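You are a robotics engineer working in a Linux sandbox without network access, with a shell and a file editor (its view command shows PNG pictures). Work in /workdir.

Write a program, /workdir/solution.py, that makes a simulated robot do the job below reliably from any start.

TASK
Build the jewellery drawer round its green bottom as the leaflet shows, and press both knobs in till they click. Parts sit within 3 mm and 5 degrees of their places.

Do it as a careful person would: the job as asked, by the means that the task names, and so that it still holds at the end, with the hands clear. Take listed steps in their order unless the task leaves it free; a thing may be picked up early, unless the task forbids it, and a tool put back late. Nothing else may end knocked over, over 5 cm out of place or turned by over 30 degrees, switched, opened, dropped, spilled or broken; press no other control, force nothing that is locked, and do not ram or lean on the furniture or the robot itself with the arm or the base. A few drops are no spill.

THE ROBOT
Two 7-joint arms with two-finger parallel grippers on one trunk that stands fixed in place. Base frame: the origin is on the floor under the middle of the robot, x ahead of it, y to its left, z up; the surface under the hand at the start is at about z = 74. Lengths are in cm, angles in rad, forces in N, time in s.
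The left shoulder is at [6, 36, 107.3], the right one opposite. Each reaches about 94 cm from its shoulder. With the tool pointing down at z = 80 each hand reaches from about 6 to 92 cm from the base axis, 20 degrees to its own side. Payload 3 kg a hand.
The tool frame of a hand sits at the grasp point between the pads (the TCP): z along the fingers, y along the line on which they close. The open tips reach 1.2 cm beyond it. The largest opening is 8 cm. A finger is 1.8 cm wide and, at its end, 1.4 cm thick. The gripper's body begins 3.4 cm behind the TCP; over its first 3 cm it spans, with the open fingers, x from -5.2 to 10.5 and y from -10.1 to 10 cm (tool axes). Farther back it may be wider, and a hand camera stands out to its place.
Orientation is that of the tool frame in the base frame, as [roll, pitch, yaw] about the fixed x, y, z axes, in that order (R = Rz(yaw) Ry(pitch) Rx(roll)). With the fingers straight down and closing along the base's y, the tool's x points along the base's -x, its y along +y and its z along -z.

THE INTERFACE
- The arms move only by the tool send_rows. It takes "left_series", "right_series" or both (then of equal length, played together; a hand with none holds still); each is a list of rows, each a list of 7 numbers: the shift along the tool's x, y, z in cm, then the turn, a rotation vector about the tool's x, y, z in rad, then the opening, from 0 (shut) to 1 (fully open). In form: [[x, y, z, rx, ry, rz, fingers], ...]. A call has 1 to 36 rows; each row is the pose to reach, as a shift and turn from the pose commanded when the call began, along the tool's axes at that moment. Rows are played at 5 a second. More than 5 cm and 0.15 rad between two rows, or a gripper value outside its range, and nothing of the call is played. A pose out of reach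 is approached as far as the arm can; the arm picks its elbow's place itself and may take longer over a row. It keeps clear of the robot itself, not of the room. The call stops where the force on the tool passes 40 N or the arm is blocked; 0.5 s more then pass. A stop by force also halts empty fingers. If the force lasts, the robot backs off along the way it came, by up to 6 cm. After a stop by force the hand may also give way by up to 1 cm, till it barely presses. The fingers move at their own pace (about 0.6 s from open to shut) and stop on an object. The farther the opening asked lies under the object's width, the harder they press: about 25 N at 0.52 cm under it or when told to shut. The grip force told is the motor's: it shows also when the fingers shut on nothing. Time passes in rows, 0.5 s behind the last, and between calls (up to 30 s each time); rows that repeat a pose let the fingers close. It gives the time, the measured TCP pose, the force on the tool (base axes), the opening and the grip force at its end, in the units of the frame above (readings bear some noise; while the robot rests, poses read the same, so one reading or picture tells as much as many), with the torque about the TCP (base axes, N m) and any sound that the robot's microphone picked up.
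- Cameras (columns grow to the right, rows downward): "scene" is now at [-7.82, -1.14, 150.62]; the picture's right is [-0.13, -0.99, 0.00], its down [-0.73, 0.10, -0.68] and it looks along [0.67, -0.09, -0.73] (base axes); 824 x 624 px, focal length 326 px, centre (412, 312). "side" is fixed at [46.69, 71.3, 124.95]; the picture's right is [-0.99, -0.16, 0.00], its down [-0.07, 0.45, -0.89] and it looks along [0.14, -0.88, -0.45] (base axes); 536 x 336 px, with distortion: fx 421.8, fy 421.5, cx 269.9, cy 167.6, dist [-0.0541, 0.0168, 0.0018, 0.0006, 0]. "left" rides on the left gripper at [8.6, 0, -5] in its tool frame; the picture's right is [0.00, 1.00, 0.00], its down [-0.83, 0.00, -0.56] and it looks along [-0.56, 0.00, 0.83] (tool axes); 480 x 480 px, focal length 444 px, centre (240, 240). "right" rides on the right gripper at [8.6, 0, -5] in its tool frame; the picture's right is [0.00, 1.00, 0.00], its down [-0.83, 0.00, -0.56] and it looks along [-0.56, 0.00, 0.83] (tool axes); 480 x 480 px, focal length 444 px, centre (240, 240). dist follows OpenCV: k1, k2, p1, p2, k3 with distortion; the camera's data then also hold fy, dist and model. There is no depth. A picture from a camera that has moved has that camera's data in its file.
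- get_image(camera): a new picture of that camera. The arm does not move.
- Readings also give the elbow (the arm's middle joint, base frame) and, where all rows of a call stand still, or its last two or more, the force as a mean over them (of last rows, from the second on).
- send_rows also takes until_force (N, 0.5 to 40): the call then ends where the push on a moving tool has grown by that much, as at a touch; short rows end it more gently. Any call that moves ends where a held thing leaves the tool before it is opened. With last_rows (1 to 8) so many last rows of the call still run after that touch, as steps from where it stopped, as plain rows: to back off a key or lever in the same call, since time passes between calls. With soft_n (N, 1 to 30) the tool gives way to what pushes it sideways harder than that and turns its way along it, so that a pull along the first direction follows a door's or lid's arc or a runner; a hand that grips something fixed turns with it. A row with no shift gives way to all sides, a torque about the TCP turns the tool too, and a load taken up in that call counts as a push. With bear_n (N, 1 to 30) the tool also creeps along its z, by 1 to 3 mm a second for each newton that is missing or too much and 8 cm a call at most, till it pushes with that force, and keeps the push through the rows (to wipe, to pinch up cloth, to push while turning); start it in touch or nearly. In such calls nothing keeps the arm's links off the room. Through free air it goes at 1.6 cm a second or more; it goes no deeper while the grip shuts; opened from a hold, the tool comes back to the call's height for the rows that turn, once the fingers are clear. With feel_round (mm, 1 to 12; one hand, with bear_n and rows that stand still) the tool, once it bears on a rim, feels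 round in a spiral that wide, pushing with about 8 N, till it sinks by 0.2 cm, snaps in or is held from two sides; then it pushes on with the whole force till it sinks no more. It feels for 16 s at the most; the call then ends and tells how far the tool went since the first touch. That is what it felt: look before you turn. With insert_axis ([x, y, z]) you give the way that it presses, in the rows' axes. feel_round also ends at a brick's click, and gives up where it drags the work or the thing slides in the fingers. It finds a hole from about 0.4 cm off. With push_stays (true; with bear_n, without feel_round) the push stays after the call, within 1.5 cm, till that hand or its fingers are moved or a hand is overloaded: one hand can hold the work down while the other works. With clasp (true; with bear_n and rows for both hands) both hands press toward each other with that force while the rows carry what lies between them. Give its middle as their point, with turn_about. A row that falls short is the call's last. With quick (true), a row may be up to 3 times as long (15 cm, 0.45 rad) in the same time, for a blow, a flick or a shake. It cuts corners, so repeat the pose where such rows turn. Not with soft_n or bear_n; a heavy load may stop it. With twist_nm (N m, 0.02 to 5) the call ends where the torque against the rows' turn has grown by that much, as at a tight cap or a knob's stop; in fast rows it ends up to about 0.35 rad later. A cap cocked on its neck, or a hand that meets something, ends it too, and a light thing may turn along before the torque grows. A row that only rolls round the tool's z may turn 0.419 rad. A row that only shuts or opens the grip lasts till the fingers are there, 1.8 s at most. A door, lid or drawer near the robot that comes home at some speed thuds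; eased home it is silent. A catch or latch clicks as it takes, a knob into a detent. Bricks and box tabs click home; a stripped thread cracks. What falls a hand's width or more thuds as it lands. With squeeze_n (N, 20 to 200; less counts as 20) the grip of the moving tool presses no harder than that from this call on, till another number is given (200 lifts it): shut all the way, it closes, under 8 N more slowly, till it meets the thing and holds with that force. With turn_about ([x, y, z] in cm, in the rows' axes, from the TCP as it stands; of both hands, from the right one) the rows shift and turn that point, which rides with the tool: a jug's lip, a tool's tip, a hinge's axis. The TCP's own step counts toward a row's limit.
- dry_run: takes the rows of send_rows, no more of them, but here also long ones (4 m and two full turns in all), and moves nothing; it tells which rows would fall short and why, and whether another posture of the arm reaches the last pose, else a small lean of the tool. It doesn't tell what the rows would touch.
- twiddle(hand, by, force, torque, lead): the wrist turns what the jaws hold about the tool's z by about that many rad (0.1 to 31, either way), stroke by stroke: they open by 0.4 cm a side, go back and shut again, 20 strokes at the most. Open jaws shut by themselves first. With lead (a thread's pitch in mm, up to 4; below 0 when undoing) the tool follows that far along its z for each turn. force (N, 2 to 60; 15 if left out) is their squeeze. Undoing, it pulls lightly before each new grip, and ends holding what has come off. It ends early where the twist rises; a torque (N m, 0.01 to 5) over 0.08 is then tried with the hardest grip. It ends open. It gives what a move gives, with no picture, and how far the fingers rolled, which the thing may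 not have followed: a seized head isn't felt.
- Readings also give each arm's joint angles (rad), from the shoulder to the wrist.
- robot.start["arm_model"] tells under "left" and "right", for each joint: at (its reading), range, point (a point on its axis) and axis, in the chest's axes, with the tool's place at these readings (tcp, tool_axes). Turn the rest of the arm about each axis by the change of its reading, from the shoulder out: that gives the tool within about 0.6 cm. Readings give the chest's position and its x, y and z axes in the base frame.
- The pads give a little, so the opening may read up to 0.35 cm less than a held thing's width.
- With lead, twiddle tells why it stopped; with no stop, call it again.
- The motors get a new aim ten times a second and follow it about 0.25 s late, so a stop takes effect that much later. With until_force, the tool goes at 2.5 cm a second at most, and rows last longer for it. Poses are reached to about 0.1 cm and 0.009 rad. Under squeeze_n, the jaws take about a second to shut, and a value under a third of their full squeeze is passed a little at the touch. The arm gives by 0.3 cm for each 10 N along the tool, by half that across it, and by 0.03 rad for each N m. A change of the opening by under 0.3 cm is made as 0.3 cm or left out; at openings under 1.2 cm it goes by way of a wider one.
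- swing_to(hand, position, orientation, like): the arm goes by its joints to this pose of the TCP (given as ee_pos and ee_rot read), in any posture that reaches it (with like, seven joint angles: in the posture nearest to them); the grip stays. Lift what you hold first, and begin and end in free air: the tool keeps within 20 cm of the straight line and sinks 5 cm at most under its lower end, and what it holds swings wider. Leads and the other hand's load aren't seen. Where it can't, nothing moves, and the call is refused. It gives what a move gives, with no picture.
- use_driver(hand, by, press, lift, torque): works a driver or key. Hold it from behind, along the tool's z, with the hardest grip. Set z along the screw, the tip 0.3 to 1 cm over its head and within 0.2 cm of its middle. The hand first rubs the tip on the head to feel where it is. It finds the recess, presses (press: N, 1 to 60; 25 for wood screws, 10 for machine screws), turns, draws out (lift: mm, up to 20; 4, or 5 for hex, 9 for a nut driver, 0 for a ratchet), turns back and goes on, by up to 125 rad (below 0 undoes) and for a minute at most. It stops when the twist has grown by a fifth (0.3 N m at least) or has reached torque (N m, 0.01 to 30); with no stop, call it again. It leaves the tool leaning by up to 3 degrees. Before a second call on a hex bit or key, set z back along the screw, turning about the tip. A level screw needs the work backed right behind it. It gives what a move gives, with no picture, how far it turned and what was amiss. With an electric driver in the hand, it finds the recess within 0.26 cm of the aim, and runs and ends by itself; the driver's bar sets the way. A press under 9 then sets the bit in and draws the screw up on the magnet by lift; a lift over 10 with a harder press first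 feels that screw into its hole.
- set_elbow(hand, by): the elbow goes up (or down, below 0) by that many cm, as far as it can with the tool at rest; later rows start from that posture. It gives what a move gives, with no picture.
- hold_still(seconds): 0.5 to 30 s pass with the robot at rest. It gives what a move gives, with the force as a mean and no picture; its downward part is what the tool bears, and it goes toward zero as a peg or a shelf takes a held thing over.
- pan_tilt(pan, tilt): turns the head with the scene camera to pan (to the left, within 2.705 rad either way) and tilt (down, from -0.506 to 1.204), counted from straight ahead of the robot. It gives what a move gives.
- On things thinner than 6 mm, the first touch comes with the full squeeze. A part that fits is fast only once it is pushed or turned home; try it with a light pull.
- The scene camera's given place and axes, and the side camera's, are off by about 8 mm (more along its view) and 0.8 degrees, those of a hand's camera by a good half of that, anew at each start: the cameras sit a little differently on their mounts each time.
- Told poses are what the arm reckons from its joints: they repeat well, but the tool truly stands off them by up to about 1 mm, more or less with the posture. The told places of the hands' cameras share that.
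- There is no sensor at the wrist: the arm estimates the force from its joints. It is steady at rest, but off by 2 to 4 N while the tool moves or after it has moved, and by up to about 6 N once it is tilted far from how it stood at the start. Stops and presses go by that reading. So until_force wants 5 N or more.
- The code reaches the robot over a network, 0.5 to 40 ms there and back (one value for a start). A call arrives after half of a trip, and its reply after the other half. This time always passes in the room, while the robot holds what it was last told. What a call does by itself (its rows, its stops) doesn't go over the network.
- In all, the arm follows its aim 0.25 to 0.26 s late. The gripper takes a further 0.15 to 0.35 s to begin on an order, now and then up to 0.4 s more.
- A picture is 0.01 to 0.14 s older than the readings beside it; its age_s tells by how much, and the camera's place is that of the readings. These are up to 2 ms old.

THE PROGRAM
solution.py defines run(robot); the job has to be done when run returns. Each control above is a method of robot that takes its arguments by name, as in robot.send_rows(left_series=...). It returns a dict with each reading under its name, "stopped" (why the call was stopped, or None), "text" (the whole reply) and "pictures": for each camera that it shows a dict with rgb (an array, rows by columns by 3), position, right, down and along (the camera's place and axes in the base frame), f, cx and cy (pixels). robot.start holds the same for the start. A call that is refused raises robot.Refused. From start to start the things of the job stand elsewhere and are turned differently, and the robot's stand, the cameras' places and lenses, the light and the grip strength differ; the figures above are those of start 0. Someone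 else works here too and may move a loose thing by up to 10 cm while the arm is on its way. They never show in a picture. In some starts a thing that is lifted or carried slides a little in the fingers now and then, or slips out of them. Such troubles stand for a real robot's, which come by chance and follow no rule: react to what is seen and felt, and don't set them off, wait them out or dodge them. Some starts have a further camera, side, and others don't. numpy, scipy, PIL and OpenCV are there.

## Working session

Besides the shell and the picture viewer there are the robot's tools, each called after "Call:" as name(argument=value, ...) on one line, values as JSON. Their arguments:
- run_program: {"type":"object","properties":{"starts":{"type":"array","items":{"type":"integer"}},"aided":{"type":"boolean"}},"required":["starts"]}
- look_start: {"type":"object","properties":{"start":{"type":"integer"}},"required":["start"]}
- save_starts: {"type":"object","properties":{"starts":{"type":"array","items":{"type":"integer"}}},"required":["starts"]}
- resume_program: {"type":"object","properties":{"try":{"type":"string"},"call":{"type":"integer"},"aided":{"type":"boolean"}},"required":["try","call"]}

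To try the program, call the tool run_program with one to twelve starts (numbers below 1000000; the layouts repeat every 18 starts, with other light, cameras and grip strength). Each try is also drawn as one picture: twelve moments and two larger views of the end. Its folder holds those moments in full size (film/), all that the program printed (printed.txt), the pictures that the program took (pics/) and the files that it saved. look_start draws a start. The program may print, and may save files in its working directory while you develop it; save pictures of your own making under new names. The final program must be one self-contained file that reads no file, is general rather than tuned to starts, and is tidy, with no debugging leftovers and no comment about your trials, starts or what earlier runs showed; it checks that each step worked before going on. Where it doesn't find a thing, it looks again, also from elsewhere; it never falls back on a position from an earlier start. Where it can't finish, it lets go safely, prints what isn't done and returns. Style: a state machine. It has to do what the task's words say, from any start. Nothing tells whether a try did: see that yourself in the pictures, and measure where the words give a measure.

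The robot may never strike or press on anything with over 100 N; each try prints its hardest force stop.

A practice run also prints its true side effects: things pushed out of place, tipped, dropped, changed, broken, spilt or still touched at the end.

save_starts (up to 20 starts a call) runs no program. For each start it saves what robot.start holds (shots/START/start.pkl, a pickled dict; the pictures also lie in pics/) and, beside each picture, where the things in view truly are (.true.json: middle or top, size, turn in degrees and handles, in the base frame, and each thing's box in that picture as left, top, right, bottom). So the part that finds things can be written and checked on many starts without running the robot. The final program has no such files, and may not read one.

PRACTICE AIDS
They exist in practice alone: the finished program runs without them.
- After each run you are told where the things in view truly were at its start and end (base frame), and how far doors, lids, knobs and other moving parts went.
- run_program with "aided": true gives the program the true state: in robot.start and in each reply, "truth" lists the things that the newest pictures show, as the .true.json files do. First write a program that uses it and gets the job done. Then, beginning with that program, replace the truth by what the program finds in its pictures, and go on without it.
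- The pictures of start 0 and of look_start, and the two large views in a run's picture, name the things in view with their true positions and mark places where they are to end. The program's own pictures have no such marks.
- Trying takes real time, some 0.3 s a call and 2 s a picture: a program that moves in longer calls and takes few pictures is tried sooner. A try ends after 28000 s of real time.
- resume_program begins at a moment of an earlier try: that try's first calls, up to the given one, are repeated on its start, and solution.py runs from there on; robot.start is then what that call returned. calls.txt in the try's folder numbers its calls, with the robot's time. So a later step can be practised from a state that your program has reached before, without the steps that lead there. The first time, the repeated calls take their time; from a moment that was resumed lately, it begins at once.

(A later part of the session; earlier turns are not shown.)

Call:
run_program(starts=[88,90,96,5001,5047,5013,80,99,100,101,102,103], aided=true)

```text
start 88: the program ran to its end; ended at 1911 s after 1458 calls; force stops 0; side effects: none; picture: runs/031_start88/film.png
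truly, at the start (base frame, cm): lined drawer bottom middle [60.1, -10.1, 74.2], turned -89.0 degrees; drawer face middle [50.9, -8.9, 76.5], turned -87.0 degrees; drawer end middle [41.2, -7.0, 76.8], turned -90.0 degrees; drawer side middle [63.3, 14.5, 76.8], turned -90.0 degrees; short divider middle [63.3, 23.0, 75.6], turned -90.0 degrees; drawer side middle [63.3, 10.0, 76.8], turned -90.0 degrees; short divider middle [63.3, 18.8, 75.6], turned -90.0 degrees; long divider middle [50.8, 17.5, 75.6], turned -90.0 degrees; ring roll middle [53.4, -24.7, 75.4], turned 147.0 degrees; ring roll middle [45.4, -17.8, 75.4], turned 103.0 degrees; ring roll middle [73.3, -39.7, 75.4], turned 124.0 degrees; watch pillow middle [66.3, -28.4, 75.8], turned -146.0 degrees; small cover middle [40.7, -39.2, 74.5], turned 108.0 degrees; drawer pull middle [41.7, 12.4, 76.1], turned 159.0 degrees; small cover middle [44.0, -26.9, 74.5], turned -18.0 degrees; drawer pull middle [68.3, 3.7, 76.1], turned 146.0 degrees
truly, at the end (base frame, cm): lined drawer bottom middle [61.0, -11.2, 74.2], turned -92.0 degrees; drawer face middle [54.3, -10.9, 76.5], turned -92.0 degrees; drawer end middle [67.4, -11.4, 76.5], turned -92.0 degrees; drawer side middle [62.1, -1.4, 76.5], turned -92.0 degrees; short divider middle [61.0, -14.4, 75.7], turned -92.0 degrees; drawer side middle [61.4, -21.0, 76.5], turned -92.0 degrees; short divider middle [61.2, -8.0, 75.7], turned -92.0 degrees; long divider middle [61.1, -11.2, 75.7], turned -92.0 degrees; ring roll middle [56.3, -4.6, 75.9], turned 88.0 degrees; ring roll middle [60.0, -4.7, 75.9], turned 88.0 degrees; ring roll middle [58.2, -4.7, 75.9], turned 88.0 degrees; watch pillow middle [57.7, -17.4, 76.3], turned -92.0 degrees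; small cover middle [64.2, -11.2, 76.9], turned 88.0 degrees; drawer pull middle [52.8, -16.7, 76.9], turned -92.0 degrees; small cover middle [58.0, -11.0, 76.9], turned -92.0 degrees; drawer pull middle [53.1, -5.1, 76.9], turned -92.0 degrees
[1458 t1911] The drawer is built and both knobs have clicked.

start 90: the program ran to its end; ended at 1220 s after 903 calls; force stops 0; side effects: none; picture: runs/031_start90/film.png
truly, at the start (base frame, cm): lined drawer bottom middle [72.3, -22.3, 74.2], turned -21.0 degrees; drawer face middle [56.3, -11.4, 76.5], turned -96.0 degrees; drawer end middle [51.2, -12.0, 76.8], turned -90.0 degrees; drawer side middle [73.3, 9.5, 76.8], turned -90.0 degrees; short divider middle [73.3, 18.0, 75.6], turned -90.0 degrees; drawer side middle [73.3, 5.0, 76.8], turned -90.0 degrees; short divider middle [73.3, 13.8, 75.6], turned -90.0 degrees; long divider middle [60.8, 12.5, 75.6], turned -90.0 degrees; ring roll middle [49.5, -43.6, 75.4], turned 165.0 degrees; ring roll middle [57.0, -47.5, 75.4], turned -169.0 degrees; ring roll middle [73.6, -40.5, 75.4], turned -83.0 degrees; watch pillow middle [93.5, -38.8, 75.8], turned 7.0 degrees; small cover middle [52.1, -29.5, 74.5], turned -135.0 degrees; drawer pull middle [46.8, -4.2, 76.1], turned -120.0 degrees; small cover middle [57.3, -41.0, 74.5], turned -90.0 degrees; drawer pull middle [49.6, 3.9, 76.1], turned 64.0 degrees
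truly, at the end (base frame, cm): lined drawer bottom middle [65.8, -11.6, 74.2], turned -85.0 degrees; drawer face middle [59.2, -12.2, 76.5], turned -85.0 degrees; drawer end middle [72.2, -10.9, 76.5], turned -85.0 degrees; drawer side middle [65.7, -1.7, 76.5], turned -85.0 degrees; short divider middle [66.2, -14.7, 75.7], turned -84.0 degrees; drawer side middle [67.4, -21.3, 76.5], turned -85.0 degrees; short divider middle [65.6, -8.3, 75.7], turned -84.0 degrees; long divider middle [65.9, -11.5, 75.7], turned -85.0 degrees; ring roll middle [62.3, -5.4, 75.9], turned -85.0 degrees; ring roll middle [60.5, -5.6, 75.9], turned -85.0 degrees; ring roll middle [64.1, -5.3, 75.9], turned -85.0 degrees; watch pillow middle [63.3, -18.3, 76.3], turned -85.0 degrees; small cover middle [62.8, -11.9, 76.9], turned -85.0 degrees; drawer pull middle [57.3, -6.5, 76.9], turned -85.0 degrees; small cover middle [68.9, -11.2, 76.9], turned -85.0 degrees; drawer pull middle [58.3, -18.1, 76.9], turned -85.0 degrees
[903 t1220] The drawer is built and both knobs have clicked.

start 96: the program ran to its end; ended at 1148 s after 864 calls; force stops 0; side effects: none; picture: runs/031_start96/film.png
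truly, at the start (base frame, cm): lined drawer bottom middle [67.0, -8.2, 74.2], turned -80.0 degrees; drawer face middle [56.0, -2.0, 76.5], turned -93.0 degrees; drawer end middle [51.2, -7.0, 76.8], turned -90.0 degrees; drawer side middle [73.3, 14.5, 76.8], turned -90.0 degrees; short divider middle [73.3, 23.0, 75.6], turned -90.0 degrees; drawer side middle [73.3, 10.0, 76.8], turned -90.0 degrees; short divider middle [73.3, 18.8, 75.6], turned -90.0 degrees; long divider middle [60.8, 17.5, 75.6], turned -90.0 degrees; ring roll middle [68.7, -26.9, 75.4], turned -147.0 degrees; ring roll middle [59.5, -32.9, 75.4], turned -18.0 degrees; ring roll middle [58.5, -25.7, 75.4], turned -90.0 degrees; watch pillow middle [89.3, -40.4, 75.8], turned 77.0 degrees; small cover middle [69.6, -43.2, 74.5], turned -58.0 degrees; drawer pull middle [47.1, 9.7, 76.1], turned 104.0 degrees; small cover middle [52.0, -42.4, 74.5], turned -63.0 degrees; drawer pull middle [79.9, 3.8, 76.1], turned 123.0 degrees
truly, at the end (base frame, cm): lined drawer bottom middle [64.2, -5.5, 74.2], turned -88.0 degrees; drawer face middle [57.5, -5.7, 76.5], turned -88.0 degrees; drawer end middle [70.6, -5.2, 76.5], turned -88.0 degrees; drawer side middle [64.6, 4.3, 76.5], turned -88.0 degrees; short divider middle [64.3, -8.6, 75.7], turned -88.0 degrees; drawer side middle [65.2, -15.3, 76.5], turned -88.0 degrees; short divider middle [64.2, -2.2, 75.7], turned -88.0 degrees; long divider middle [64.2, -5.4, 75.7], turned -88.0 degrees; ring roll middle [61.0, 0.8, 75.9], turned -88.0 degrees; ring roll middle [59.0, 0.8, 75.9], turned -88.0 degrees; ring roll middle [62.8, 0.9, 75.9], turned -88.0 degrees; watch pillow middle [61.2, -12.1, 76.3], turned 92.0 degrees; small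 cover middle [67.3, -5.3, 76.9], turned -88.0 degrees; drawer pull middle [56.3, -11.5, 76.9], turned -88.0 degrees; small cover middle [61.0, -5.5, 76.9], turned -88.0 degrees; drawer pull middle [55.9, 0.1, 76.9], turned -88.0 degrees
[864 t1148] The drawer is built and both knobs have clicked.

start 5001: the program ran to its end; ended at 1237 s after 969 calls; force stops 0; side effects: none; picture: runs/031_start5001/film.png
truly, at the start (base frame, cm): lined drawer bottom middle [65.8, -10.1, 74.2], turned -91.0 degrees; drawer face middle [53.9, -13.3, 76.5], turned -79.0 degrees; drawer end middle [46.2, -12.0, 76.8], turned -90.0 degrees; drawer side middle [68.3, 9.5, 76.8], turned -90.0 degrees; short divider middle [68.3, 18.0, 75.6], turned -90.0 degrees; drawer side middle [68.3, 5.0, 76.8], turned -90.0 degrees; short divider middle [68.3, 13.8, 75.6], turned -90.0 degrees; long divider middle [55.8, 12.5, 75.6], turned -90.0 degrees; ring roll middle [40.9, -16.8, 75.4], turned 94.0 degrees; ring roll middle [67.5, -27.6, 75.4], turned 133.0 degrees; ring roll middle [90.3, -44.8, 75.4], turned 151.0 degrees; watch pillow middle [80.6, -41.2, 75.8], turned 32.0 degrees; small cover middle [44.7, -30.6, 74.5], turned -19.0 degrees; drawer pull middle [50.6, 1.0, 76.1], turned 156.0 degrees; small cover middle [48.5, -41.1, 74.5], turned -63.0 degrees; drawer pull middle [45.7, -24.0, 76.1], turned 109.0 degrees
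truly, at the end (base frame, cm): lined drawer bottom middle [66.0, -10.3, 74.2], turned -91.0 degrees; drawer face middle [59.3, -10.2, 76.5], turned -91.0 degrees; drawer end middle [72.4, -10.3, 76.5], turned -91.0 degrees; drawer side middle [66.8, -0.5, 76.5], turned -91.0 degrees; short divider middle [66.0, -13.5, 75.7], turned -91.0 degrees; drawer side middle [66.5, -20.1, 76.5], turned -91.0 degrees; short divider middle [66.1, -7.0, 75.7], turned -91.0 degrees; long divider middle [66.0, -10.2, 75.7], turned -91.0 degrees; ring roll middle [63.1, -3.8, 75.9], turned 89.0 degrees; ring roll middle [64.9, -3.8, 75.9], turned 89.0 degrees; ring roll middle [61.1, -3.8, 75.9], turned 90.0 degrees; watch pillow middle [62.7, -16.7, 76.3], turned -91.0 degrees; small cover middle [62.8, -10.2, 76.9], turned -91.0 degrees; drawer pull middle [58.0, -4.4, 76.9], turned -91.0 degrees; small cover middle [69.1, -10.2, 76.9], turned -91.0 degrees; drawer pull middle [57.8, -16.0, 76.9], turned -91.0 degrees
[969 t1237] The drawer is built and both knobs have clicked.

start 5047: the program ran to its end; ended at 1037 s after 802 calls; force stops 0; side effects: none; picture: runs/031_start5047/film.png
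truly, at the start (base frame, cm): lined drawer bottom middle [64.7, -10.7, 74.2], turned -84.0 degrees; drawer face middle [47.6, -12.0, 76.5], turned -90.0 degrees; drawer end middle [41.2, -12.0, 76.8], turned -90.0 degrees; drawer side middle [63.3, 9.5, 76.8], turned -90.0 degrees; short divider middle [63.3, 18.0, 75.6], turned -90.0 degrees; drawer side middle [63.3, 5.0, 76.8], turned -90.0 degrees; short divider middle [63.3, 13.8, 75.6], turned -90.0 degrees; long divider middle [50.8, 12.5, 75.6], turned -90.0 degrees; ring roll middle [52.8, -1.8, 75.4], turned -126.0 degrees; ring roll middle [63.2, -31.8, 75.4], turned -106.0 degrees; ring roll middle [58.4, -25.9, 75.4], turned -4.0 degrees; watch pillow middle [84.4, -33.4, 75.8], turned 160.0 degrees; small cover middle [44.1, -35.1, 74.5], turned -166.0 degrees; drawer pull middle [76.7, 21.0, 76.1], turned -50.0 degrees; small cover middle [44.8, -45.1, 74.5], turned 21.0 degrees; drawer pull middle [62.9, 24.2, 76.1], turned 175.0 degrees
truly, at the end (base frame, cm): lined drawer bottom middle [61.2, -9.8, 74.2], turned -82.0 degrees; drawer face middle [54.6, -10.7, 76.5], turned -82.0 degrees; drawer end middle [67.6, -8.9, 76.5], turned -83.0 degrees; drawer side middle [60.7, 0.0, 76.5], turned -82.0 degrees; short divider middle [61.7, -12.9, 75.7], turned -82.0 degrees; drawer side middle [63.3, -19.4, 76.5], turned -82.0 degrees; short divider middle [60.9, -6.6, 75.7], turned -82.0 degrees; long divider middle [61.3, -9.7, 75.7], turned -83.0 degrees; ring roll middle [55.5, -4.1, 75.9], turned -82.0 degrees; ring roll middle [57.4, -3.8, 75.9], turned -82.0 degrees; ring roll middle [59.2, -3.6, 75.9], turned 98.0 degrees; watch pillow middle [59.0, -16.6, 76.3], turned 98.0 degrees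; small cover middle [58.3, -10.1, 76.9], turned 98.0 degrees; drawer pull middle [54.0, -16.6, 76.9], turned -82.0 degrees; small cover middle [64.4, -9.3, 76.9], turned 97.0 degrees; drawer pull middle [52.5, -5.1, 76.9], turned -82.0 degrees
[802 t1037] The drawer is built and both knobs have clicked.

start 5013: the program ran to its end; ended at 711 s after 514 calls; force stops 1, the hardest at 40 N; side effects: none; picture: runs/031_start5013/film.png
truly, at the start (base frame, cm): lined drawer bottom middle [55.0, -12.6, 74.2], turned -97.0 degrees; drawer face middle [42.6, -8.4, 76.5], turned -87.0 degrees; drawer end middle [36.2, -12.0, 76.8], turned -90.0 degrees; drawer side middle [58.3, 9.5, 76.8], turned -90.0 degrees; short divider middle [58.3, 18.0, 75.6], turned -90.0 degrees; drawer side middle [58.3, 5.0, 76.8], turned -90.0 degrees; short divider middle [58.3, 13.8, 75.6], turned -90.0 degrees; long divider middle [45.8, 12.5, 75.6], turned -90.0 degrees; ring roll middle [41.1, -48.9, 75.4], turned 80.0 degrees; ring roll middle [41.1, -27.6, 75.4], turned -56.0 degrees; ring roll middle [57.3, -34.2, 75.4], turned -145.0 degrees; watch pillow middle [73.1, -37.2, 75.8], turned 163.0 degrees; small cover middle [34.9, -36.3, 74.5], turned 83.0 degrees; drawer pull middle [52.2, 23.2, 76.1], turned -111.0 degrees; small cover middle [43.5, -40.4, 74.5], turned -91.0 degrees; drawer pull middle [36.8, 11.0, 76.1], turned -125.0 degrees
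truly, at the end (base frame, cm): lined drawer bottom middle [55.6, -12.6, 74.2], turned -96.0 degrees; drawer face middle [48.9, -11.9, 76.5], turned -96.0 degrees; drawer end middle [39.8, -6.1, 75.2], turned -91.0 degrees; drawer side middle [63.8, 22.1, 76.5], turned -90.0 degrees; short divider middle [58.3, 18.0, 75.6], turned -90.0 degrees; drawer side middle [55.2, -22.5, 76.5], turned -97.0 degrees; short divider middle [58.3, 13.8, 75.6], turned -90.0 degrees; long divider middle [45.8, 12.5, 75.6], turned -90.0 degrees; ring roll middle [41.1, -48.9, 75.4], turned 80.0 degrees; ring roll middle [41.1, -27.6, 75.4], turned -56.0 degrees; ring roll middle [57.3, -34.2, 75.4], turned -145.0 degrees; watch pillow middle [73.1, -37.2, 75.8], turned 163.0 degrees; small cover middle [34.9, -36.3, 74.5], turned 83.0 degrees; drawer pull middle [52.2, 23.2, 76.1], turned -111.0 degrees; small cover middle [43.5, -40.4, 74.5], turned -91.0 degrees; drawer pull middle [36.8, 11.0, 76.1], turned -125.0 degrees
[514 t711] Not done: left side, right side, end, long divider, left divider, right divider, back roll, middle roll, front roll, pillow, front cover, back cover, front knob, back knob, left pull, right pull

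start 80: the program ran to its end; ended at 1094 s after 829 calls; force stops 0; side effects: none; picture: runs/031_start80/film.png
truly, at the start (base frame, cm): lined drawer bottom middle [72.0, -1.2, 74.2], turned -114.0 degrees; drawer face middle [59.3, -3.3, 76.5], turned -90.0 degrees; drawer end middle [51.2, -2.0, 76.8], turned -90.0 degrees; drawer side middle [73.3, 19.5, 76.8], turned -90.0 degrees; short divider middle [73.3, 28.0, 75.6], turned -90.0 degrees; drawer side middle [73.3, 15.0, 76.8], turned -90.0 degrees; short divider middle [73.3, 23.8, 75.6], turned -90.0 degrees; long divider middle [60.8, 22.5, 75.6], turned -90.0 degrees; ring roll middle [70.0, -17.4, 75.4], turned -127.0 degrees; ring roll middle [77.3, -19.9, 75.4], turned 154.0 degrees; ring roll middle [76.5, -31.9, 75.4], turned 62.0 degrees; watch pillow middle [86.9, -33.4, 75.8], turned -129.0 degrees; small cover middle [54.3, -24.1, 74.5], turned -133.0 degrees; drawer pull middle [57.3, 14.8, 76.1], turned -53.0 degrees; small cover middle [55.4, -33.7, 74.5], turned 87.0 degrees; drawer pull middle [49.9, 11.7, 76.1], turned -129.0 degrees
truly, at the end (base frame, cm): lined drawer bottom middle [67.0, -1.7, 74.2], turned -91.0 degrees; drawer face middle [60.4, -1.5, 76.5], turned -91.0 degrees; drawer end middle [73.5, -1.7, 76.5], turned -91.0 degrees; drawer side middle [67.9, 8.2, 76.5], turned -91.0 degrees; short divider middle [67.0, -4.8, 75.7], turned -91.0 degrees; drawer side middle [67.6, -11.5, 76.5], turned -91.0 degrees; short divider middle [67.1, 1.6, 75.7], turned -91.0 degrees; long divider middle [67.0, -1.6, 75.7], turned -91.0 degrees; ring roll middle [65.9, 4.8, 75.9], turned -91.0 degrees; ring roll middle [64.1, 4.9, 75.9], turned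 -91.0 degrees; ring roll middle [62.2, 4.9, 75.9], turned 89.0 degrees; watch pillow middle [63.8, -8.1, 76.3], turned -91.0 degrees; small cover middle [63.9, -1.5, 76.9], turned -91.0 degrees; drawer pull middle [59.1, 4.3, 76.9], turned -91.0 degrees; small cover middle [70.1, -1.6, 76.9], turned 89.0 degrees; drawer pull middle [58.9, -7.3, 76.9], turned -91.0 degrees
[829 t1094] The drawer is built and both knobs have clicked.

start 99: the program ran to its end; ended at 1143 s after 885 calls; force stops 0; side effects: none; picture: runs/031_start99/film.png
truly, at the start (base frame, cm): lined drawer bottom middle [55.0, -12.6, 74.2], turned -97.0 degrees; drawer face middle [42.6, -8.4, 76.5], turned -87.0 degrees; drawer end middle [36.2, -12.0, 76.8], turned -90.0 degrees; drawer side middle [58.3, 9.5, 76.8], turned -90.0 degrees; short divider middle [58.3, 18.0, 75.6], turned -90.0 degrees; drawer side middle [58.3, 5.0, 76.8], turned -90.0 degrees; short divider middle [58.3, 13.8, 75.6], turned -90.0 degrees; long divider middle [45.8, 12.5, 75.6], turned -90.0 degrees; ring roll middle [41.1, -48.9, 75.4], turned 80.0 degrees; ring roll middle [41.1, -27.6, 75.4], turned -56.0 degrees; ring roll middle [57.3, -34.2, 75.4], turned -145.0 degrees; watch pillow middle [73.1, -37.2, 75.8], turned 163.0 degrees; small cover middle [34.9, -36.3, 74.5], turned 83.0 degrees; drawer pull middle [52.2, 23.2, 76.1], turned -111.0 degrees; small cover middle [43.5, -40.4, 74.5], turned -91.0 degrees; drawer pull middle [36.8, 11.0, 76.1], turned -125.0 degrees
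truly, at the end (base frame, cm): lined drawer bottom middle [55.7, -13.1, 74.2], turned -98.0 degrees; drawer face middle [49.1, -12.2, 76.5], turned -98.0 degrees; drawer end middle [62.2, -13.9, 76.5], turned -98.0 degrees; drawer side middle [57.9, -3.5, 76.5], turned -98.0 degrees; short divider middle [55.4, -16.2, 75.7], turned -97.0 degrees; drawer side middle [55.2, -22.9, 76.5], turned -98.0 degrees; short divider middle [56.3, -9.9, 75.7], turned -98.0 degrees; long divider middle [55.9, -13.1, 75.7], turned -98.0 degrees; ring roll middle [51.8, -6.0, 75.9], turned 82.0 degrees; ring roll middle [55.4, -6.5, 75.9], turned -98.0 degrees; ring roll middle [53.6, -6.3, 75.9], turned -98.0 degrees; watch pillow middle [51.8, -19.1, 76.3], turned 82.0 degrees; small cover middle [58.9, -13.4, 76.9], turned 82.0 degrees; drawer pull middle [47.0, -17.7, 76.9], turned -98.0 degrees; small cover middle [52.7, -12.6, 76.9], turned -98.0 degrees; drawer pull middle [48.5, -6.2, 76.9], turned -98.0 degrees
[885 t1143] The drawer is built and both knobs have clicked.

start 100: the program ran to its end; ended at 1288 s after 979 calls; force stops 0; side effects: none; picture: runs/031_start100/film.png
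truly, at the start (base frame, cm): lined drawer bottom middle [71.6, 6.4, 74.2], turned 89.0 degrees; drawer face middle [50.5, -1.4, 76.5], turned -94.0 degrees; drawer end middle [46.2, 3.0, 76.8], turned -90.0 degrees; drawer side middle [68.3, 24.5, 76.8], turned -90.0 degrees; short divider middle [68.3, 33.0, 75.6], turned -90.0 degrees; drawer side middle [68.3, 20.0, 76.8], turned -90.0 degrees; short divider middle [68.3, 28.8, 75.6], turned -90.0 degrees; long divider middle [55.8, 27.5, 75.6], turned -90.0 degrees; ring roll middle [54.6, -23.2, 75.4], turned 128.0 degrees; ring roll middle [75.3, -10.6, 75.4], turned -167.0 degrees; ring roll middle [86.0, -19.6, 75.4], turned -88.0 degrees; watch pillow middle [71.7, -25.1, 75.8], turned 160.0 degrees; small cover middle [60.7, -14.8, 74.5], turned 117.0 degrees; drawer pull middle [48.0, 22.8, 76.1], turned -5.0 degrees; small cover middle [45.9, -30.2, 74.5], turned 7.0 degrees; drawer pull middle [44.9, 31.9, 76.1], turned 135.0 degrees
truly, at the end (base frame, cm): lined drawer bottom middle [63.9, 3.4, 74.2], turned 89.0 degrees; drawer face middle [57.3, 3.5, 76.5], turned -91.0 degrees; drawer end middle [70.4, 3.4, 76.5], turned -91.0 degrees; drawer side middle [64.9, 13.2, 76.5], turned -91.0 degrees; short divider middle [63.9, 0.2, 75.7], turned -91.0 degrees; drawer side middle [64.5, -6.4, 76.5], turned -91.0 degrees; long divider middle [64.0, 3.5, 75.7], turned -91.0 degrees; ring roll middle [61.0, 9.9, 75.9], turned 89.0 degrees; ring roll middle [62.8, 9.9, 75.9], turned -91.0 degrees; ring roll middle [59.1, 9.9, 75.9], turned -91.0 degrees; watch pillow middle [60.7, -2.9, 76.3], turned 89.0 degrees; small cover middle [60.8, 3.5, 76.9], turned 89.0 degrees; drawer pull middle [56.0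, 9.4, 76.9], turned -91.0 degrees; small cover middle [67.0, 3.5, 76.9], turned 89.0 degrees; drawer pull middle [55.8, -2.2, 76.9], turned -91.0 degrees; ebony knob middle [60.8, 3.5, 77.8], turned -102.0 degrees
[979 t1288] The drawer is built and both knobs have clicked.

start 101: the program ran to its end; ended at 1053 s after 802 calls; force stops 0; side effects: none; picture: runs/031_start101/film.png
truly, at the start (base frame, cm): lined drawer bottom middle [67.9, -2.1, 74.2], turned -95.0 degrees; drawer face middle [53.8, -2.0, 76.5], turned 100.0 degrees; drawer end middle [46.2, -2.0, 76.8], turned -90.0 degrees; drawer side middle [68.3, 19.5, 76.8], turned -90.0 degrees; short divider middle [68.3, 28.0, 75.6], turned -90.0 degrees; drawer side middle [68.3, 15.0, 76.8], turned -90.0 degrees; short divider middle [68.3, 23.8, 75.6], turned -90.0 degrees; long divider middle [55.8, 22.5, 75.6], turned -90.0 degrees; ring roll middle [64.7, -16.9, 75.4], turned -24.0 degrees; ring roll middle [78.4, -27.9, 75.4], turned -12.0 degrees; ring roll middle [45.4, -31.7, 75.4], turned -142.0 degrees; watch pillow middle [76.2, -35.4, 75.8], turned 152.0 degrees; small cover middle [48.0, -19.5, 74.5], turned -152.0 degrees; drawer pull middle [45.8, 21.4, 76.1], turned -170.0 degrees; small cover middle [53.7, -29.1, 74.5], turned -112.0 degrees; drawer pull middle [50.1, 30.5, 76.1], turned 46.0 degrees
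truly, at the end (base frame, cm): lined drawer bottom middle [66.3, -1.3, 74.2], turned -96.0 degrees; drawer face middle [59.6, -0.7, 76.5], turned -96.0 degrees; drawer end middle [72.8, -1.9, 76.5], turned -96.0 degrees; drawer side middle [68.0, 8.4, 76.5], turned -95.0 degrees; short divider middle [66.1, -4.5, 75.7], turned -95.0 degrees; drawer side middle [66.1, -11.2, 76.5], turned -96.0 degrees; short divider middle [66.7, 1.9, 75.7], turned -95.0 degrees; long divider middle [66.4, -1.2, 75.7], turned -95.0 degrees; ring roll middle [65.7, 5.2, 75.9], turned 84.0 degrees; ring roll middle [63.8, 5.4, 75.9], turned 85.0 degrees; ring roll middle [62.0, 5.6, 75.9], turned -95.0 degrees; watch pillow middle [62.6, -7.4, 76.3], turned 84.0 degrees; small cover middle [63.2, -0.9, 76.9], turned -96.0 degrees; drawer pull middle [58.8, 5.2, 76.9], turned -96.0 degrees; small cover middle [69.4, -1.5, 76.9], turned -95.0 degrees; drawer pull middle [57.7, -6.3, 76.9], turned -95.0 degrees
[802 t1053] The drawer is built and both knobs have clicked.

start 102: the program ran to its end; ended at 954 s after 728 calls; force stops 0; side effects: none; picture: runs/031_start102/film.png
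truly, at the start (base frame, cm): lined drawer bottom middle [69.1, 6.2, 74.2], turned -89.0 degrees; drawer face middle [52.0, 0.4, 76.5], turned -86.0 degrees; drawer end middle [46.2, 3.0, 76.8], turned -90.0 degrees; drawer side middle [68.3, 24.5, 76.8], turned -90.0 degrees; short divider middle [68.3, 33.0, 75.6], turned -90.0 degrees; drawer side middle [68.3, 20.0, 76.8], turned -90.0 degrees; short divider middle [68.3, 28.8, 75.6], turned -90.0 degrees; long divider middle [55.8, 27.5, 75.6], turned -90.0 degrees; ring roll middle [52.5, -14.2, 75.4], turned -5.0 degrees; ring roll middle [44.0, -22.8, 75.4], turned 121.0 degrees; ring roll middle [70.4, -11.4, 75.4], turned -103.0 degrees; watch pillow middle [44.6, -13.8, 75.8], turned -175.0 degrees; small cover middle [52.9, -22.6, 74.5], turned 23.0 degrees; drawer pull middle [41.5, 32.8, 76.1], turned -19.0 degrees; small cover middle [53.4, -34.1, 74.5], turned 141.0 degrees; drawer pull middle [56.2, 13.6, 76.1], turned -30.0 degrees
truly, at the end (base frame, cm): lined drawer bottom middle [64.2, 2.6, 74.2], turned -90.0 degrees; drawer face middle [57.4, 2.6, 76.5], turned -90.0 degrees; drawer end middle [70.5, 2.7, 76.5], turned -90.0 degrees; drawer side middle [64.8, 12.4, 76.5], turned -90.0 degrees; short divider middle [48.0, -25.0, 74.3], turned 83.0 degrees; drawer side middle [64.8, -7.2, 76.5], turned -90.0 degrees; short divider middle [64.2, 5.8, 75.7], turned -90.0 degrees; long divider middle [64.1, 2.6, 75.7], turned -90.0 degrees; ring roll middle [61.1, 9.1, 75.9], turned 90.0 degrees; ring roll middle [59.2, 9.1, 75.9], turned 90.0 degrees; ring roll middle [62.9, 9.1, 75.9], turned -90.0 degrees; watch pillow middle [61.1, -3.8, 76.3], turned 90.0 degrees; small cover middle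 [61.1, 2.6, 75.9], turned 90.0 degrees; drawer pull middle [41.5, 32.8, 76.1], turned -19.0 degrees; small cover middle [51.5, -20.5, 74.5], turned 85.0 degrees; drawer pull middle [48.0, 22.1, 76.1], turned 0.0 degrees
[728 t954] Not done: back cover, front knob, back knob, left pull, right pull

start 103: the program ran to its end; ended at 1067 s after 816 calls; force stops 0; side effects: none; picture: runs/031_start103/film.png
truly, at the start (base frame, cm): lined drawer bottom middle [62.7, -15.2, 74.2], turned -96.0 degrees; drawer face middle [48.4, -11.7, 76.5], turned -106.0 degrees; drawer end middle [41.2, -7.0, 76.8], turned -90.0 degrees; drawer side middle [63.3, 14.5, 76.8], turned -90.0 degrees; short divider middle [63.3, 23.0, 75.6], turned -90.0 degrees; drawer side middle [63.3, 10.0, 76.8], turned -90.0 degrees; short divider middle [63.3, 18.8, 75.6], turned -90.0 degrees; long divider middle [50.8, 17.5, 75.6], turned -90.0 degrees; ring roll middle [63.9, -41.8, 75.4], turned -167.0 degrees; ring roll middle [74.5, -36.8, 75.4], turned 141.0 degrees; ring roll middle [64.2, -34.3, 75.4], turned -174.0 degrees; watch pillow middle [49.7, -38.8, 75.8], turned -16.0 degrees; small cover middle [39.0, -30.4, 74.5], turned 114.0 degrees; drawer pull middle [45.2, 11.9, 76.1], turned -124.0 degrees; small cover middle [39.4, -40.6, 74.5], turned -73.0 degrees; drawer pull middle [67.5, 3.4, 76.1], turned -124.0 degrees
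truly, at the end (base frame, cm): lined drawer bottom middle [58.9, -10.3, 74.2], turned -96.0 degrees; drawer face middle [52.2, -9.6, 76.5], turned -97.0 degrees; drawer end middle [65.3, -11.0, 76.5], turned -97.0 degrees; drawer side middle [60.7, -0.6, 76.5], turned -96.0 degrees; short divider middle [58.6, -13.5, 75.7], turned -96.0 degrees; drawer side middle [58.5, -20.1, 76.5], turned -97.0 degrees; short divider middle [59.3, -7.1, 75.7], turned -96.0 degrees; long divider middle [58.9, -10.2, 75.7], turned -97.0 degrees; ring roll middle [54.7, -3.3, 75.9], turned -96.0 degrees; ring roll middle [56.6, -3.6, 75.9], turned -96.0 degrees; ring roll middle [58.4, -3.8, 75.9], turned -97.0 degrees; watch pillow middle [55.1, -16.4, 76.3], turned -97.0 degrees; small cover middle [55.8, -9.9, 76.9], turned 83.0 degrees; drawer pull middle [50.2, -15.2, 76.9], turned -97.0 degrees; small cover middle [62.0, -10.5, 76.9], turned -96.0 degrees; drawer pull middle [51.5, -3.6, 76.9], turned -97.0 degrees
[816 t1067] The drawer is built and both knobs have clicked.
```

```bash
cd /workdir && export OMP_NUM_THREADS=1 OPENBLAS_NUM_THREADS=1 && python3 dev/score.py 031 2>&1 | cut -c1-200; for s in 5013 102 88; do echo "--- $s"; grep -E '^\[[0-9]+ t' runs/031_start$s/log.txt | cut -c1-150; done
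```

```text
031_start100 15 parts seen, worst 0.18 short divider tilt 2 yaw 0 snaps 2
    [59 t113] slide_bottom: the bottom is not where it was
    [77 t130] found the bottom at [62.2  5.2 74.3]
    [232 t322] approach: the right side has slipped out of the fingers
    [250 t341] found the right side at [67.9 20.1 76.8]
      FLAW face: off [-0.01  0.    0.  ] turned -0.001 support 0.58 free 0.73 rise 0.07 proud None
    [353 t461] the long divider has moved 0.40 cm in the fingers
    [709 t914] approach: the knob has slipped out of the fingers
    [727 t931] found the knob at [ 57.  -16.3  74.7]
    [979 t1288] The drawer is built and both knobs have clicked.
    [979 t1288] calls 979 cpu 90
031_start101 15 parts seen, worst 0.18 drawer pull tilt 2 yaw 1 snaps 2
      FLAW right pull: off [ 0.06 -0.18 -0.  ] turned -0.018 support 0.64 free 0.69 rise -0.11 proud 0.02999455509146287
    [802 t1053] The drawer is built and both knobs have clicked.
    [802 t1053] calls 802 cpu 70
031_start102 15 parts seen, worst 28.50 drawer pull tilt 19 yaw 90 snaps 0
    [162 t247] approach: the left side has slipped out of the fingers
    [180 t266] found the left side at [67.3 24.5 77.2]
    [369 t489] the short divider has moved 0.55 cm in the fingers
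    [640 t826] lower: the cover has slipped out of the fingers
    [659 t848] found the cover at [67.5  2.5 76.9]
    [680 t886] set_down: something is in the way of the cover
    [685 t893] set_down: something is in the way of the cover
    [686 t893] the cover has moved 0.77 cm in the fingers
    [690 t901] set_down: something is in the way of the cover
    [695 t908] set_down: something is in the way of the cover
    [700 t915] set_down: something is in the way of the cover
    [705 t922] set_down: something is in the way of the cover
    [710 t928] set_down: something is in the way of the cover
    [715 t935] set_down: something is in the way of the cover
    [720 t941] set_down: something is in the way of the cover
    [725 t948] set_down: something is in the way of the cover
    [728 t954] release: the cover has been let go
    [728 t954] Not done: back cover, front knob, back knob, left pull, right pull
    [728 t954] calls 728 cpu 93
031_start103 15 parts seen, worst 0.14 drawer pull tilt 2 yaw 1 snaps 2
    [154 t219] approach: the right side has slipped out of the fingers
    [172 t238] found the right side at [62.2  5.1 76.5]
    [275 t361] the long divider has moved 0.44 cm in the fingers
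    [534 t687] the cover has moved 0.31 cm in the fingers
    [605 t779] the knob has moved 0.23 cm in the fingers
    [816 t1067] The drawer is built and both knobs have clicked.
    [816 t1067] calls 816 cpu 87
031_start5001 15 parts seen, worst 0.15 small cover tilt 2 yaw 1 snaps 2
    [152 t222] approach: the left side has slipped out of the fingers
    [171 t242] found the left side at [68.2  9.3 76.8]
    [276 t362] the end has moved 0.66 cm in the fingers
    [373 t469] the short divider is caught 4.06 cm over its seat
    [385 t481] the short divider has moved 0.22 cm in the fingers
    [385 t481] the short divider is caught 3.38 cm over its seat
      FLAW right divider: off [ 0.    0.06 -0.  ] turned -0.001 support 0.67 free 0.80 rise -0.02 proud None
    [717 t895] set_down: the knob has slipped out of the fingers
    [736 t914] found the knob at [ 59.4 -30.7  74.7]
    [785 t986] the knob is caught 0.49 cm over its seat
    [969 t1237] The drawer is built and both knobs have clicked.
    [969 t1237] calls 969 cpu 93
    FLIP x 2
031_start5013 15 parts seen, worst 44.38 ring roll tilt 66 yaw 79 snaps 0
    [94 t154] pick: the face is not where it was
    [112 t173] found the face at [40.6 -8.3 76.5]
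    [163 t241] the left side has moved 0.32 cm in the fingers
    [176 t255] the left side has moved 0.29 cm in the fingers
    [239 t331] the end has moved 0.80 cm in the fingers
    [247 t339] the end is caught 4.22 cm over its seat
    [259 t350] the end is caught 4.10 cm over its seat
    [273 t363] the end has moved 0.78 cm in the fingers
    [273 t363] the end is caught 3.03 cm over its seat
      FLAW left side: off [-0.2  -0.01 -0.  ] turned 0.026 support 0.64 free 0.68 rise 0.12 proud None
      FLAW right side: off [ 0.19  0.01 -0.  ] turned -0.033 support 0.65 free 0.70 rise 0.08 proud None
      FLAW end: off [-0.25 -0.05  0.  ] turned -0.001 support 0.83 free 0.78 rise 0.06 proud None
    [305 t395] the end sits askew
    [305 t395] the right side sits askew
    [305 t395] the left side sits askew
    [323 t414] found the end at [ 62.  -12.8  76.5]
    [341 t437] found the right side at [57.3 -2.6 76.5]
    [359 t464] found the left side at [ 55.2 -22.4  76.5]
    [376 t497] set_down: the end has slipped out of the fingers
    [395 t519] found the end at [39.8 -6.1 75.3]
    [458 t614] the right side has moved 1.05 cm in the fingers
    [463 t625] set_down: something is in the way of the right side
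    [469 t636] set_down: something is in the way of the right side
    [475 t647] set_down: something is in the way of the right side
    [476 t647] the right side has moved 0.33 cm in the fingers
    [481 t657] set_down: something is in the way of the right side
    [487 t666] set_down: something is in the way of the right side
    [493 t676] set_down: something is in the way of the right side
    [499 t686] set_down: something is in the way of the right side
    [505 t696] set_down: something is in the way of the right side
    [511 t705] set_down: something is in the way of the right side
    [514 t711] release: the right side has been let go
    [514 t711] Not done: left side, right side, end, long divider, left divider, right divider, back roll, middle roll, front roll, pillow, front cover, back cover, front kno
    [514 t711] calls 514 cpu 120
031_start5047 15 parts seen, worst 0.21 small cover tilt 2 yaw 1 snaps 2
      FLAW front roll: off [-0.02 -0.06 -0.  ] turned -0.000 support 0.40 free 0.68 rise 0.23 proud None
    [608 t764] the knob is caught 0.41 cm over its seat
    [695 t880] the knob is caught 0.50 cm over its seat
      FLAW left pull: off [-0.04 -0.17 -0.  ] turned -0.002 support 0.85 free 0.87 rise -0.01 proud 0.009984987385678323
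    [802 t1037] The drawer is built and both knobs have clicked.
    [802 t1037] calls 802 cpu 80
    FLIP x 2
031_start80 15 parts seen, worst 0.18 ring roll tilt 2 yaw 0 snaps 2
    [511 t673] the pillow has moved 0.26 cm in the fingers
    [511 t673] the pillow is caught 0.79 cm over its seat
    [514 t678] the pillow has moved 0.39 cm in the fingers
    [525 t692] the pillow has moved 0.25 cm in the fingers
    [525 t692] the pillow is caught 0.83 cm over its seat
    [528 t696] the pillow has moved 0.28 cm in the fingers
    [829 t1094] The drawer is built and both knobs have clicked.
    [829 t1094] calls 829 cpu 84
031_start88 15 parts seen, worst 0.15 small cover tilt 2 yaw 0 snaps 2
    [181 t249] the right side has moved 1.41 cm in the fingers
    [226 t300] the end has moved 0.79 cm in the fingers
    [237 t312] the end has moved 0.60 cm in the fingers
    [237 t312] the end is caught 3.92 cm over its seat
    [251 t326] the end has moved 0.59 cm in the fingers
    [251 t326] the end is caught 3.10 cm over its seat
    [267 t342] the end has moved 2.11 cm in the fingers
    [267 t342] the end is caught 1.93 cm over its seat
    [279 t357] the end has moved 0.80 cm in the fingers
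    [279 t357] the end is caught 3.40 cm over its seat
    [280 t359] back_out: the end does not go in
      FLAW left side: off [-0.51 -0.03  0.  ] turned 0.073 support 0.73 free 0.75 rise 0.04 proud None
      FLAW right side: off [ 0.24 -0.05 -0.  ] turned -0.032 support 0.76 free 0.76 rise -0.03 proud None
    [301 t385] the right side sits askew
    [301 t385] the left side sits askew
    [319 t405] found the right side at [ 61.3 -20.7  76.5]
    [337 t434] found the left side at [61.8 -0.6 76.5]
    [374 t490] approach: the place for the left side is not where it was
      FLAW face: off [-0.04  0.16  0.  ] turned 0.003 support 0.16 free 0.74 rise 0.57 proud None
    [440 t582] the face stands high
      FLAW face: off [-0.05  0.38  0.  ] turned 0.011 support 0.18 free 0.76 rise 0.50 proud 0.4700039839371186
    [460 t612] the face stands high
    [478 t631] found the face at [ 55.  -10.7  77. ]
    [505 t681] pick: the face is not where it was
    [578 t776] found the face at [36.2 21.6 76.5]
    [665 t903] pick: the left side is not where it was
    [683 t923] found the left side at [61.9 -1.2 76.5]
    [890 t1170] the short divider has moved 0.20 cm in the fingers
      FLAW right divider: off [ 0.   -0.01  0.  ] turned 0.001 support 0.68 free 0.81 rise 0.01 proud None
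    [1067 t1391] align: the cover has slipped out of the fingers
    [1086 t1410] found the cover at [ 57.8 -11.1  76.9]
    [1192 t1547] set_down: the knob has slipped out of the fingers
    [1211 t1564] found the knob at [ 62.1 -31.6  74.7]
    [1222 t1580] pick: the knob is not where it was
    [1241 t1597] found the knob at [ 54.5 -24.2  74.7]
    [1458 t1911] The drawer is built and both knobs have clicked.
    [1458 t1911] calls 1458 cpu 183
    FLIP x 16
031_start90 15 parts seen, worst 0.20 ring roll tilt 2 yaw 1 snaps 2
    [129 t231] pick: the face is not where it was
    [147 t248] found the face at [ 55.6 -11.3  76.5]
      FLAW right divider: off [ 0.05  0.02 -0.  ] turned 0.003 support 0.67 free 0.86 rise 0.04 proud None
      FLAW middle roll: off [ 0.02  0.04 -0.  ] turned 0.002 support 0.56 free 0.70 rise 0.40 proud None
    [506 t683] the middle roll stands high
    [552 t750] pick: the pillow is not where it was
    [566 t769] found the pillow at [ 87.2 -45.2  75.8]
    [734 t986] the knob is caught 0.44 cm over its seat
    [903 t1220] The drawer is built and both knobs have clicked.
    [903 t1220] calls 903 cpu 94
    FLIP x 3
031_start96 15 parts seen, worst 0.16 short divider tilt 2 yaw 0 snaps 2
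      FLAW back roll: off [-0.   -0.08 -0.  ] turned -0.013 support 0.66 free 0.84 rise 0.15 proud None
      FLAW front roll: off [-0.06 -0.05 -0.  ] turned -0.000 support 0.55 free 0.72 rise 0.33 proud None
    [460 t587] the front roll stands high
      FLAW front roll: off [-0.03 -0.03 -0.  ] turned 0.004 support 0.49 free 0.64 rise 0.33 proud 0.05999789615985662
    [516 t670] pick: the cover is not in the fingers, which have shut to 0.0 cm
    [535 t689] found the cover at [ 59.6 -41.3  74.5]
    [864 t1148] The drawer is built and both knobs have clicked.
    [864 t1148] calls 864 cpu 85
031_start99 15 parts seen, worst 0.21 long divider tilt 2 yaw 1 snaps 2
    [59 t111] slide_bottom: the bottom is not where it was
    [77 t131] found the bottom at [ 56.8 -19.9  74.3]
    [885 t1143] The drawer is built and both knobs have clicked.
    [885 t1143] calls 885 cpu 79
--- 5013
[94 t154] pick: the face is not where it was
[112 t173] found the face at [40.6 -8.3 76.5]
[163 t241] the left side has moved 0.32 cm in the fingers
[176 t255] the left side has moved 0.29 cm in the fingers
[239 t331] the end has moved 0.80 cm in the fingers
[247 t339] the end is caught 4.22 cm over its seat
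[259 t350] the end is caught 4.10 cm over its seat
[273 t363] the end has moved 0.78 cm in the fingers
[273 t363] the end is caught 3.03 cm over its seat
[305 t395] the end sits askew
[305 t395] the right side sits askew
[305 t395] the left side sits askew
[323 t414] found the end at [ 62.  -12.8  76.5]
[341 t437] found the right side at [57.3 -2.6 76.5]
[359 t464] found the left side at [ 55.2 -22.4  76.5]
[376 t497] set_down: the end has slipped out of the fingers
[395 t519] found the end at [39.8 -6.1 75.3]
[458 t614] the right side has moved 1.05 cm in the fingers
[463 t625] set_down: something is in the way of the right side
[469 t636] set_down: something is in the way of the right side
[475 t647] set_down: something is in the way of the right side
[476 t647] the right side has moved 0.33 cm in the fingers
[481 t657] set_down: something is in the way of the right side
[487 t666] set_down: something is in the way of the right side
[493 t676] set_down: something is in the way of the right side
[499 t686] set_down: something is in the way of the right side
[505 t696] set_down: something is in the way of the right side
[511 t705] set_down: something is in the way of the right side
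[514 t711] release: the right side has been let go
[514 t711] Not done: left side, right side, end, long divider, left divider, right divider, back roll, middle roll, front roll, pillow, front cover, b
[514 t711] calls 514 cpu 120
--- 102
[162 t247] approach: the left side has slipped out of the fingers
[180 t266] found the left side at [67.3 24.5 77.2]
[369 t489] the short divider has moved 0.55 cm in the fingers
[640 t826] lower: the cover has slipped out of the fingers
[659 t848] found the cover at [67.5  2.5 76.9]
[680 t886] set_down: something is in the way of the cover
[685 t893] set_down: something is in the way of the cover
[686 t893] the cover has moved 0.77 cm in the fingers
[690 t901] set_down: something is in the way of the cover
[695 t908] set_down: something is in the way of the cover
[700 t915] set_down: something is in the way of the cover
[705 t922] set_down: something is in the way of the cover
[710 t928] set_down: something is in the way of the cover
[715 t935] set_down: something is in the way of the cover
[720 t941] set_down: something is in the way of the cover
[725 t948] set_down: something is in the way of the cover
[728 t954] release: the cover has been let go
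[728 t954] Not done: back cover, front knob, back knob, left pull, right pull
[728 t954] calls 728 cpu 93
--- 88
[181 t249] the right side has moved 1.41 cm in the fingers
[226 t300] the end has moved 0.79 cm in the fingers
[237 t312] the end has moved 0.60 cm in the fingers
[237 t312] the end is caught 3.92 cm over its seat
[251 t326] the end has moved 0.59 cm in the fingers
[251 t326] the end is caught 3.10 cm over its seat
[267 t342] the end has moved 2.11 cm in the fingers
[267 t342] the end is caught 1.93 cm over its seat
[279 t357] the end has moved 0.80 cm in the fingers
[279 t357] the end is caught 3.40 cm over its seat
[280 t359] back_out: the end does not go in
[301 t385] the right side sits askew
[301 t385] the left side sits askew
[319 t405] found the right side at [ 61.3 -20.7  76.5]
[337 t434] found the left side at [61.8 -0.6 76.5]
[374 t490] approach: the place for the left side is not where it was
[440 t582] the face stands high
[460 t612] the face stands high
[478 t631] found the face at [ 55.  -10.7  77. ]
[505 t681] pick: the face is not where it was
[578 t776] found the face at [36.2 21.6 76.5]
[665 t903] pick: the left side is not where it was
[683 t923] found the left side at [61.9 -1.2 76.5]
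[890 t1170] the short divider has moved 0.20 cm in the fingers
[1067 t1391] align: the cover has slipped out of the fingers
[1086 t1410] found the cover at [ 57.8 -11.1  76.9]
[1192 t1547] set_down: the knob has slipped out of the fingers
[1211 t1564] found the knob at [ 62.1 -31.6  74.7]
[1222 t1580] pick: the knob is not where it was
[1241 t1597] found the knob at [ 54.5 -24.2  74.7]
[1458 t1911] The drawer is built and both knobs have clicked.
[1458 t1911] calls 1458 cpu 183
```

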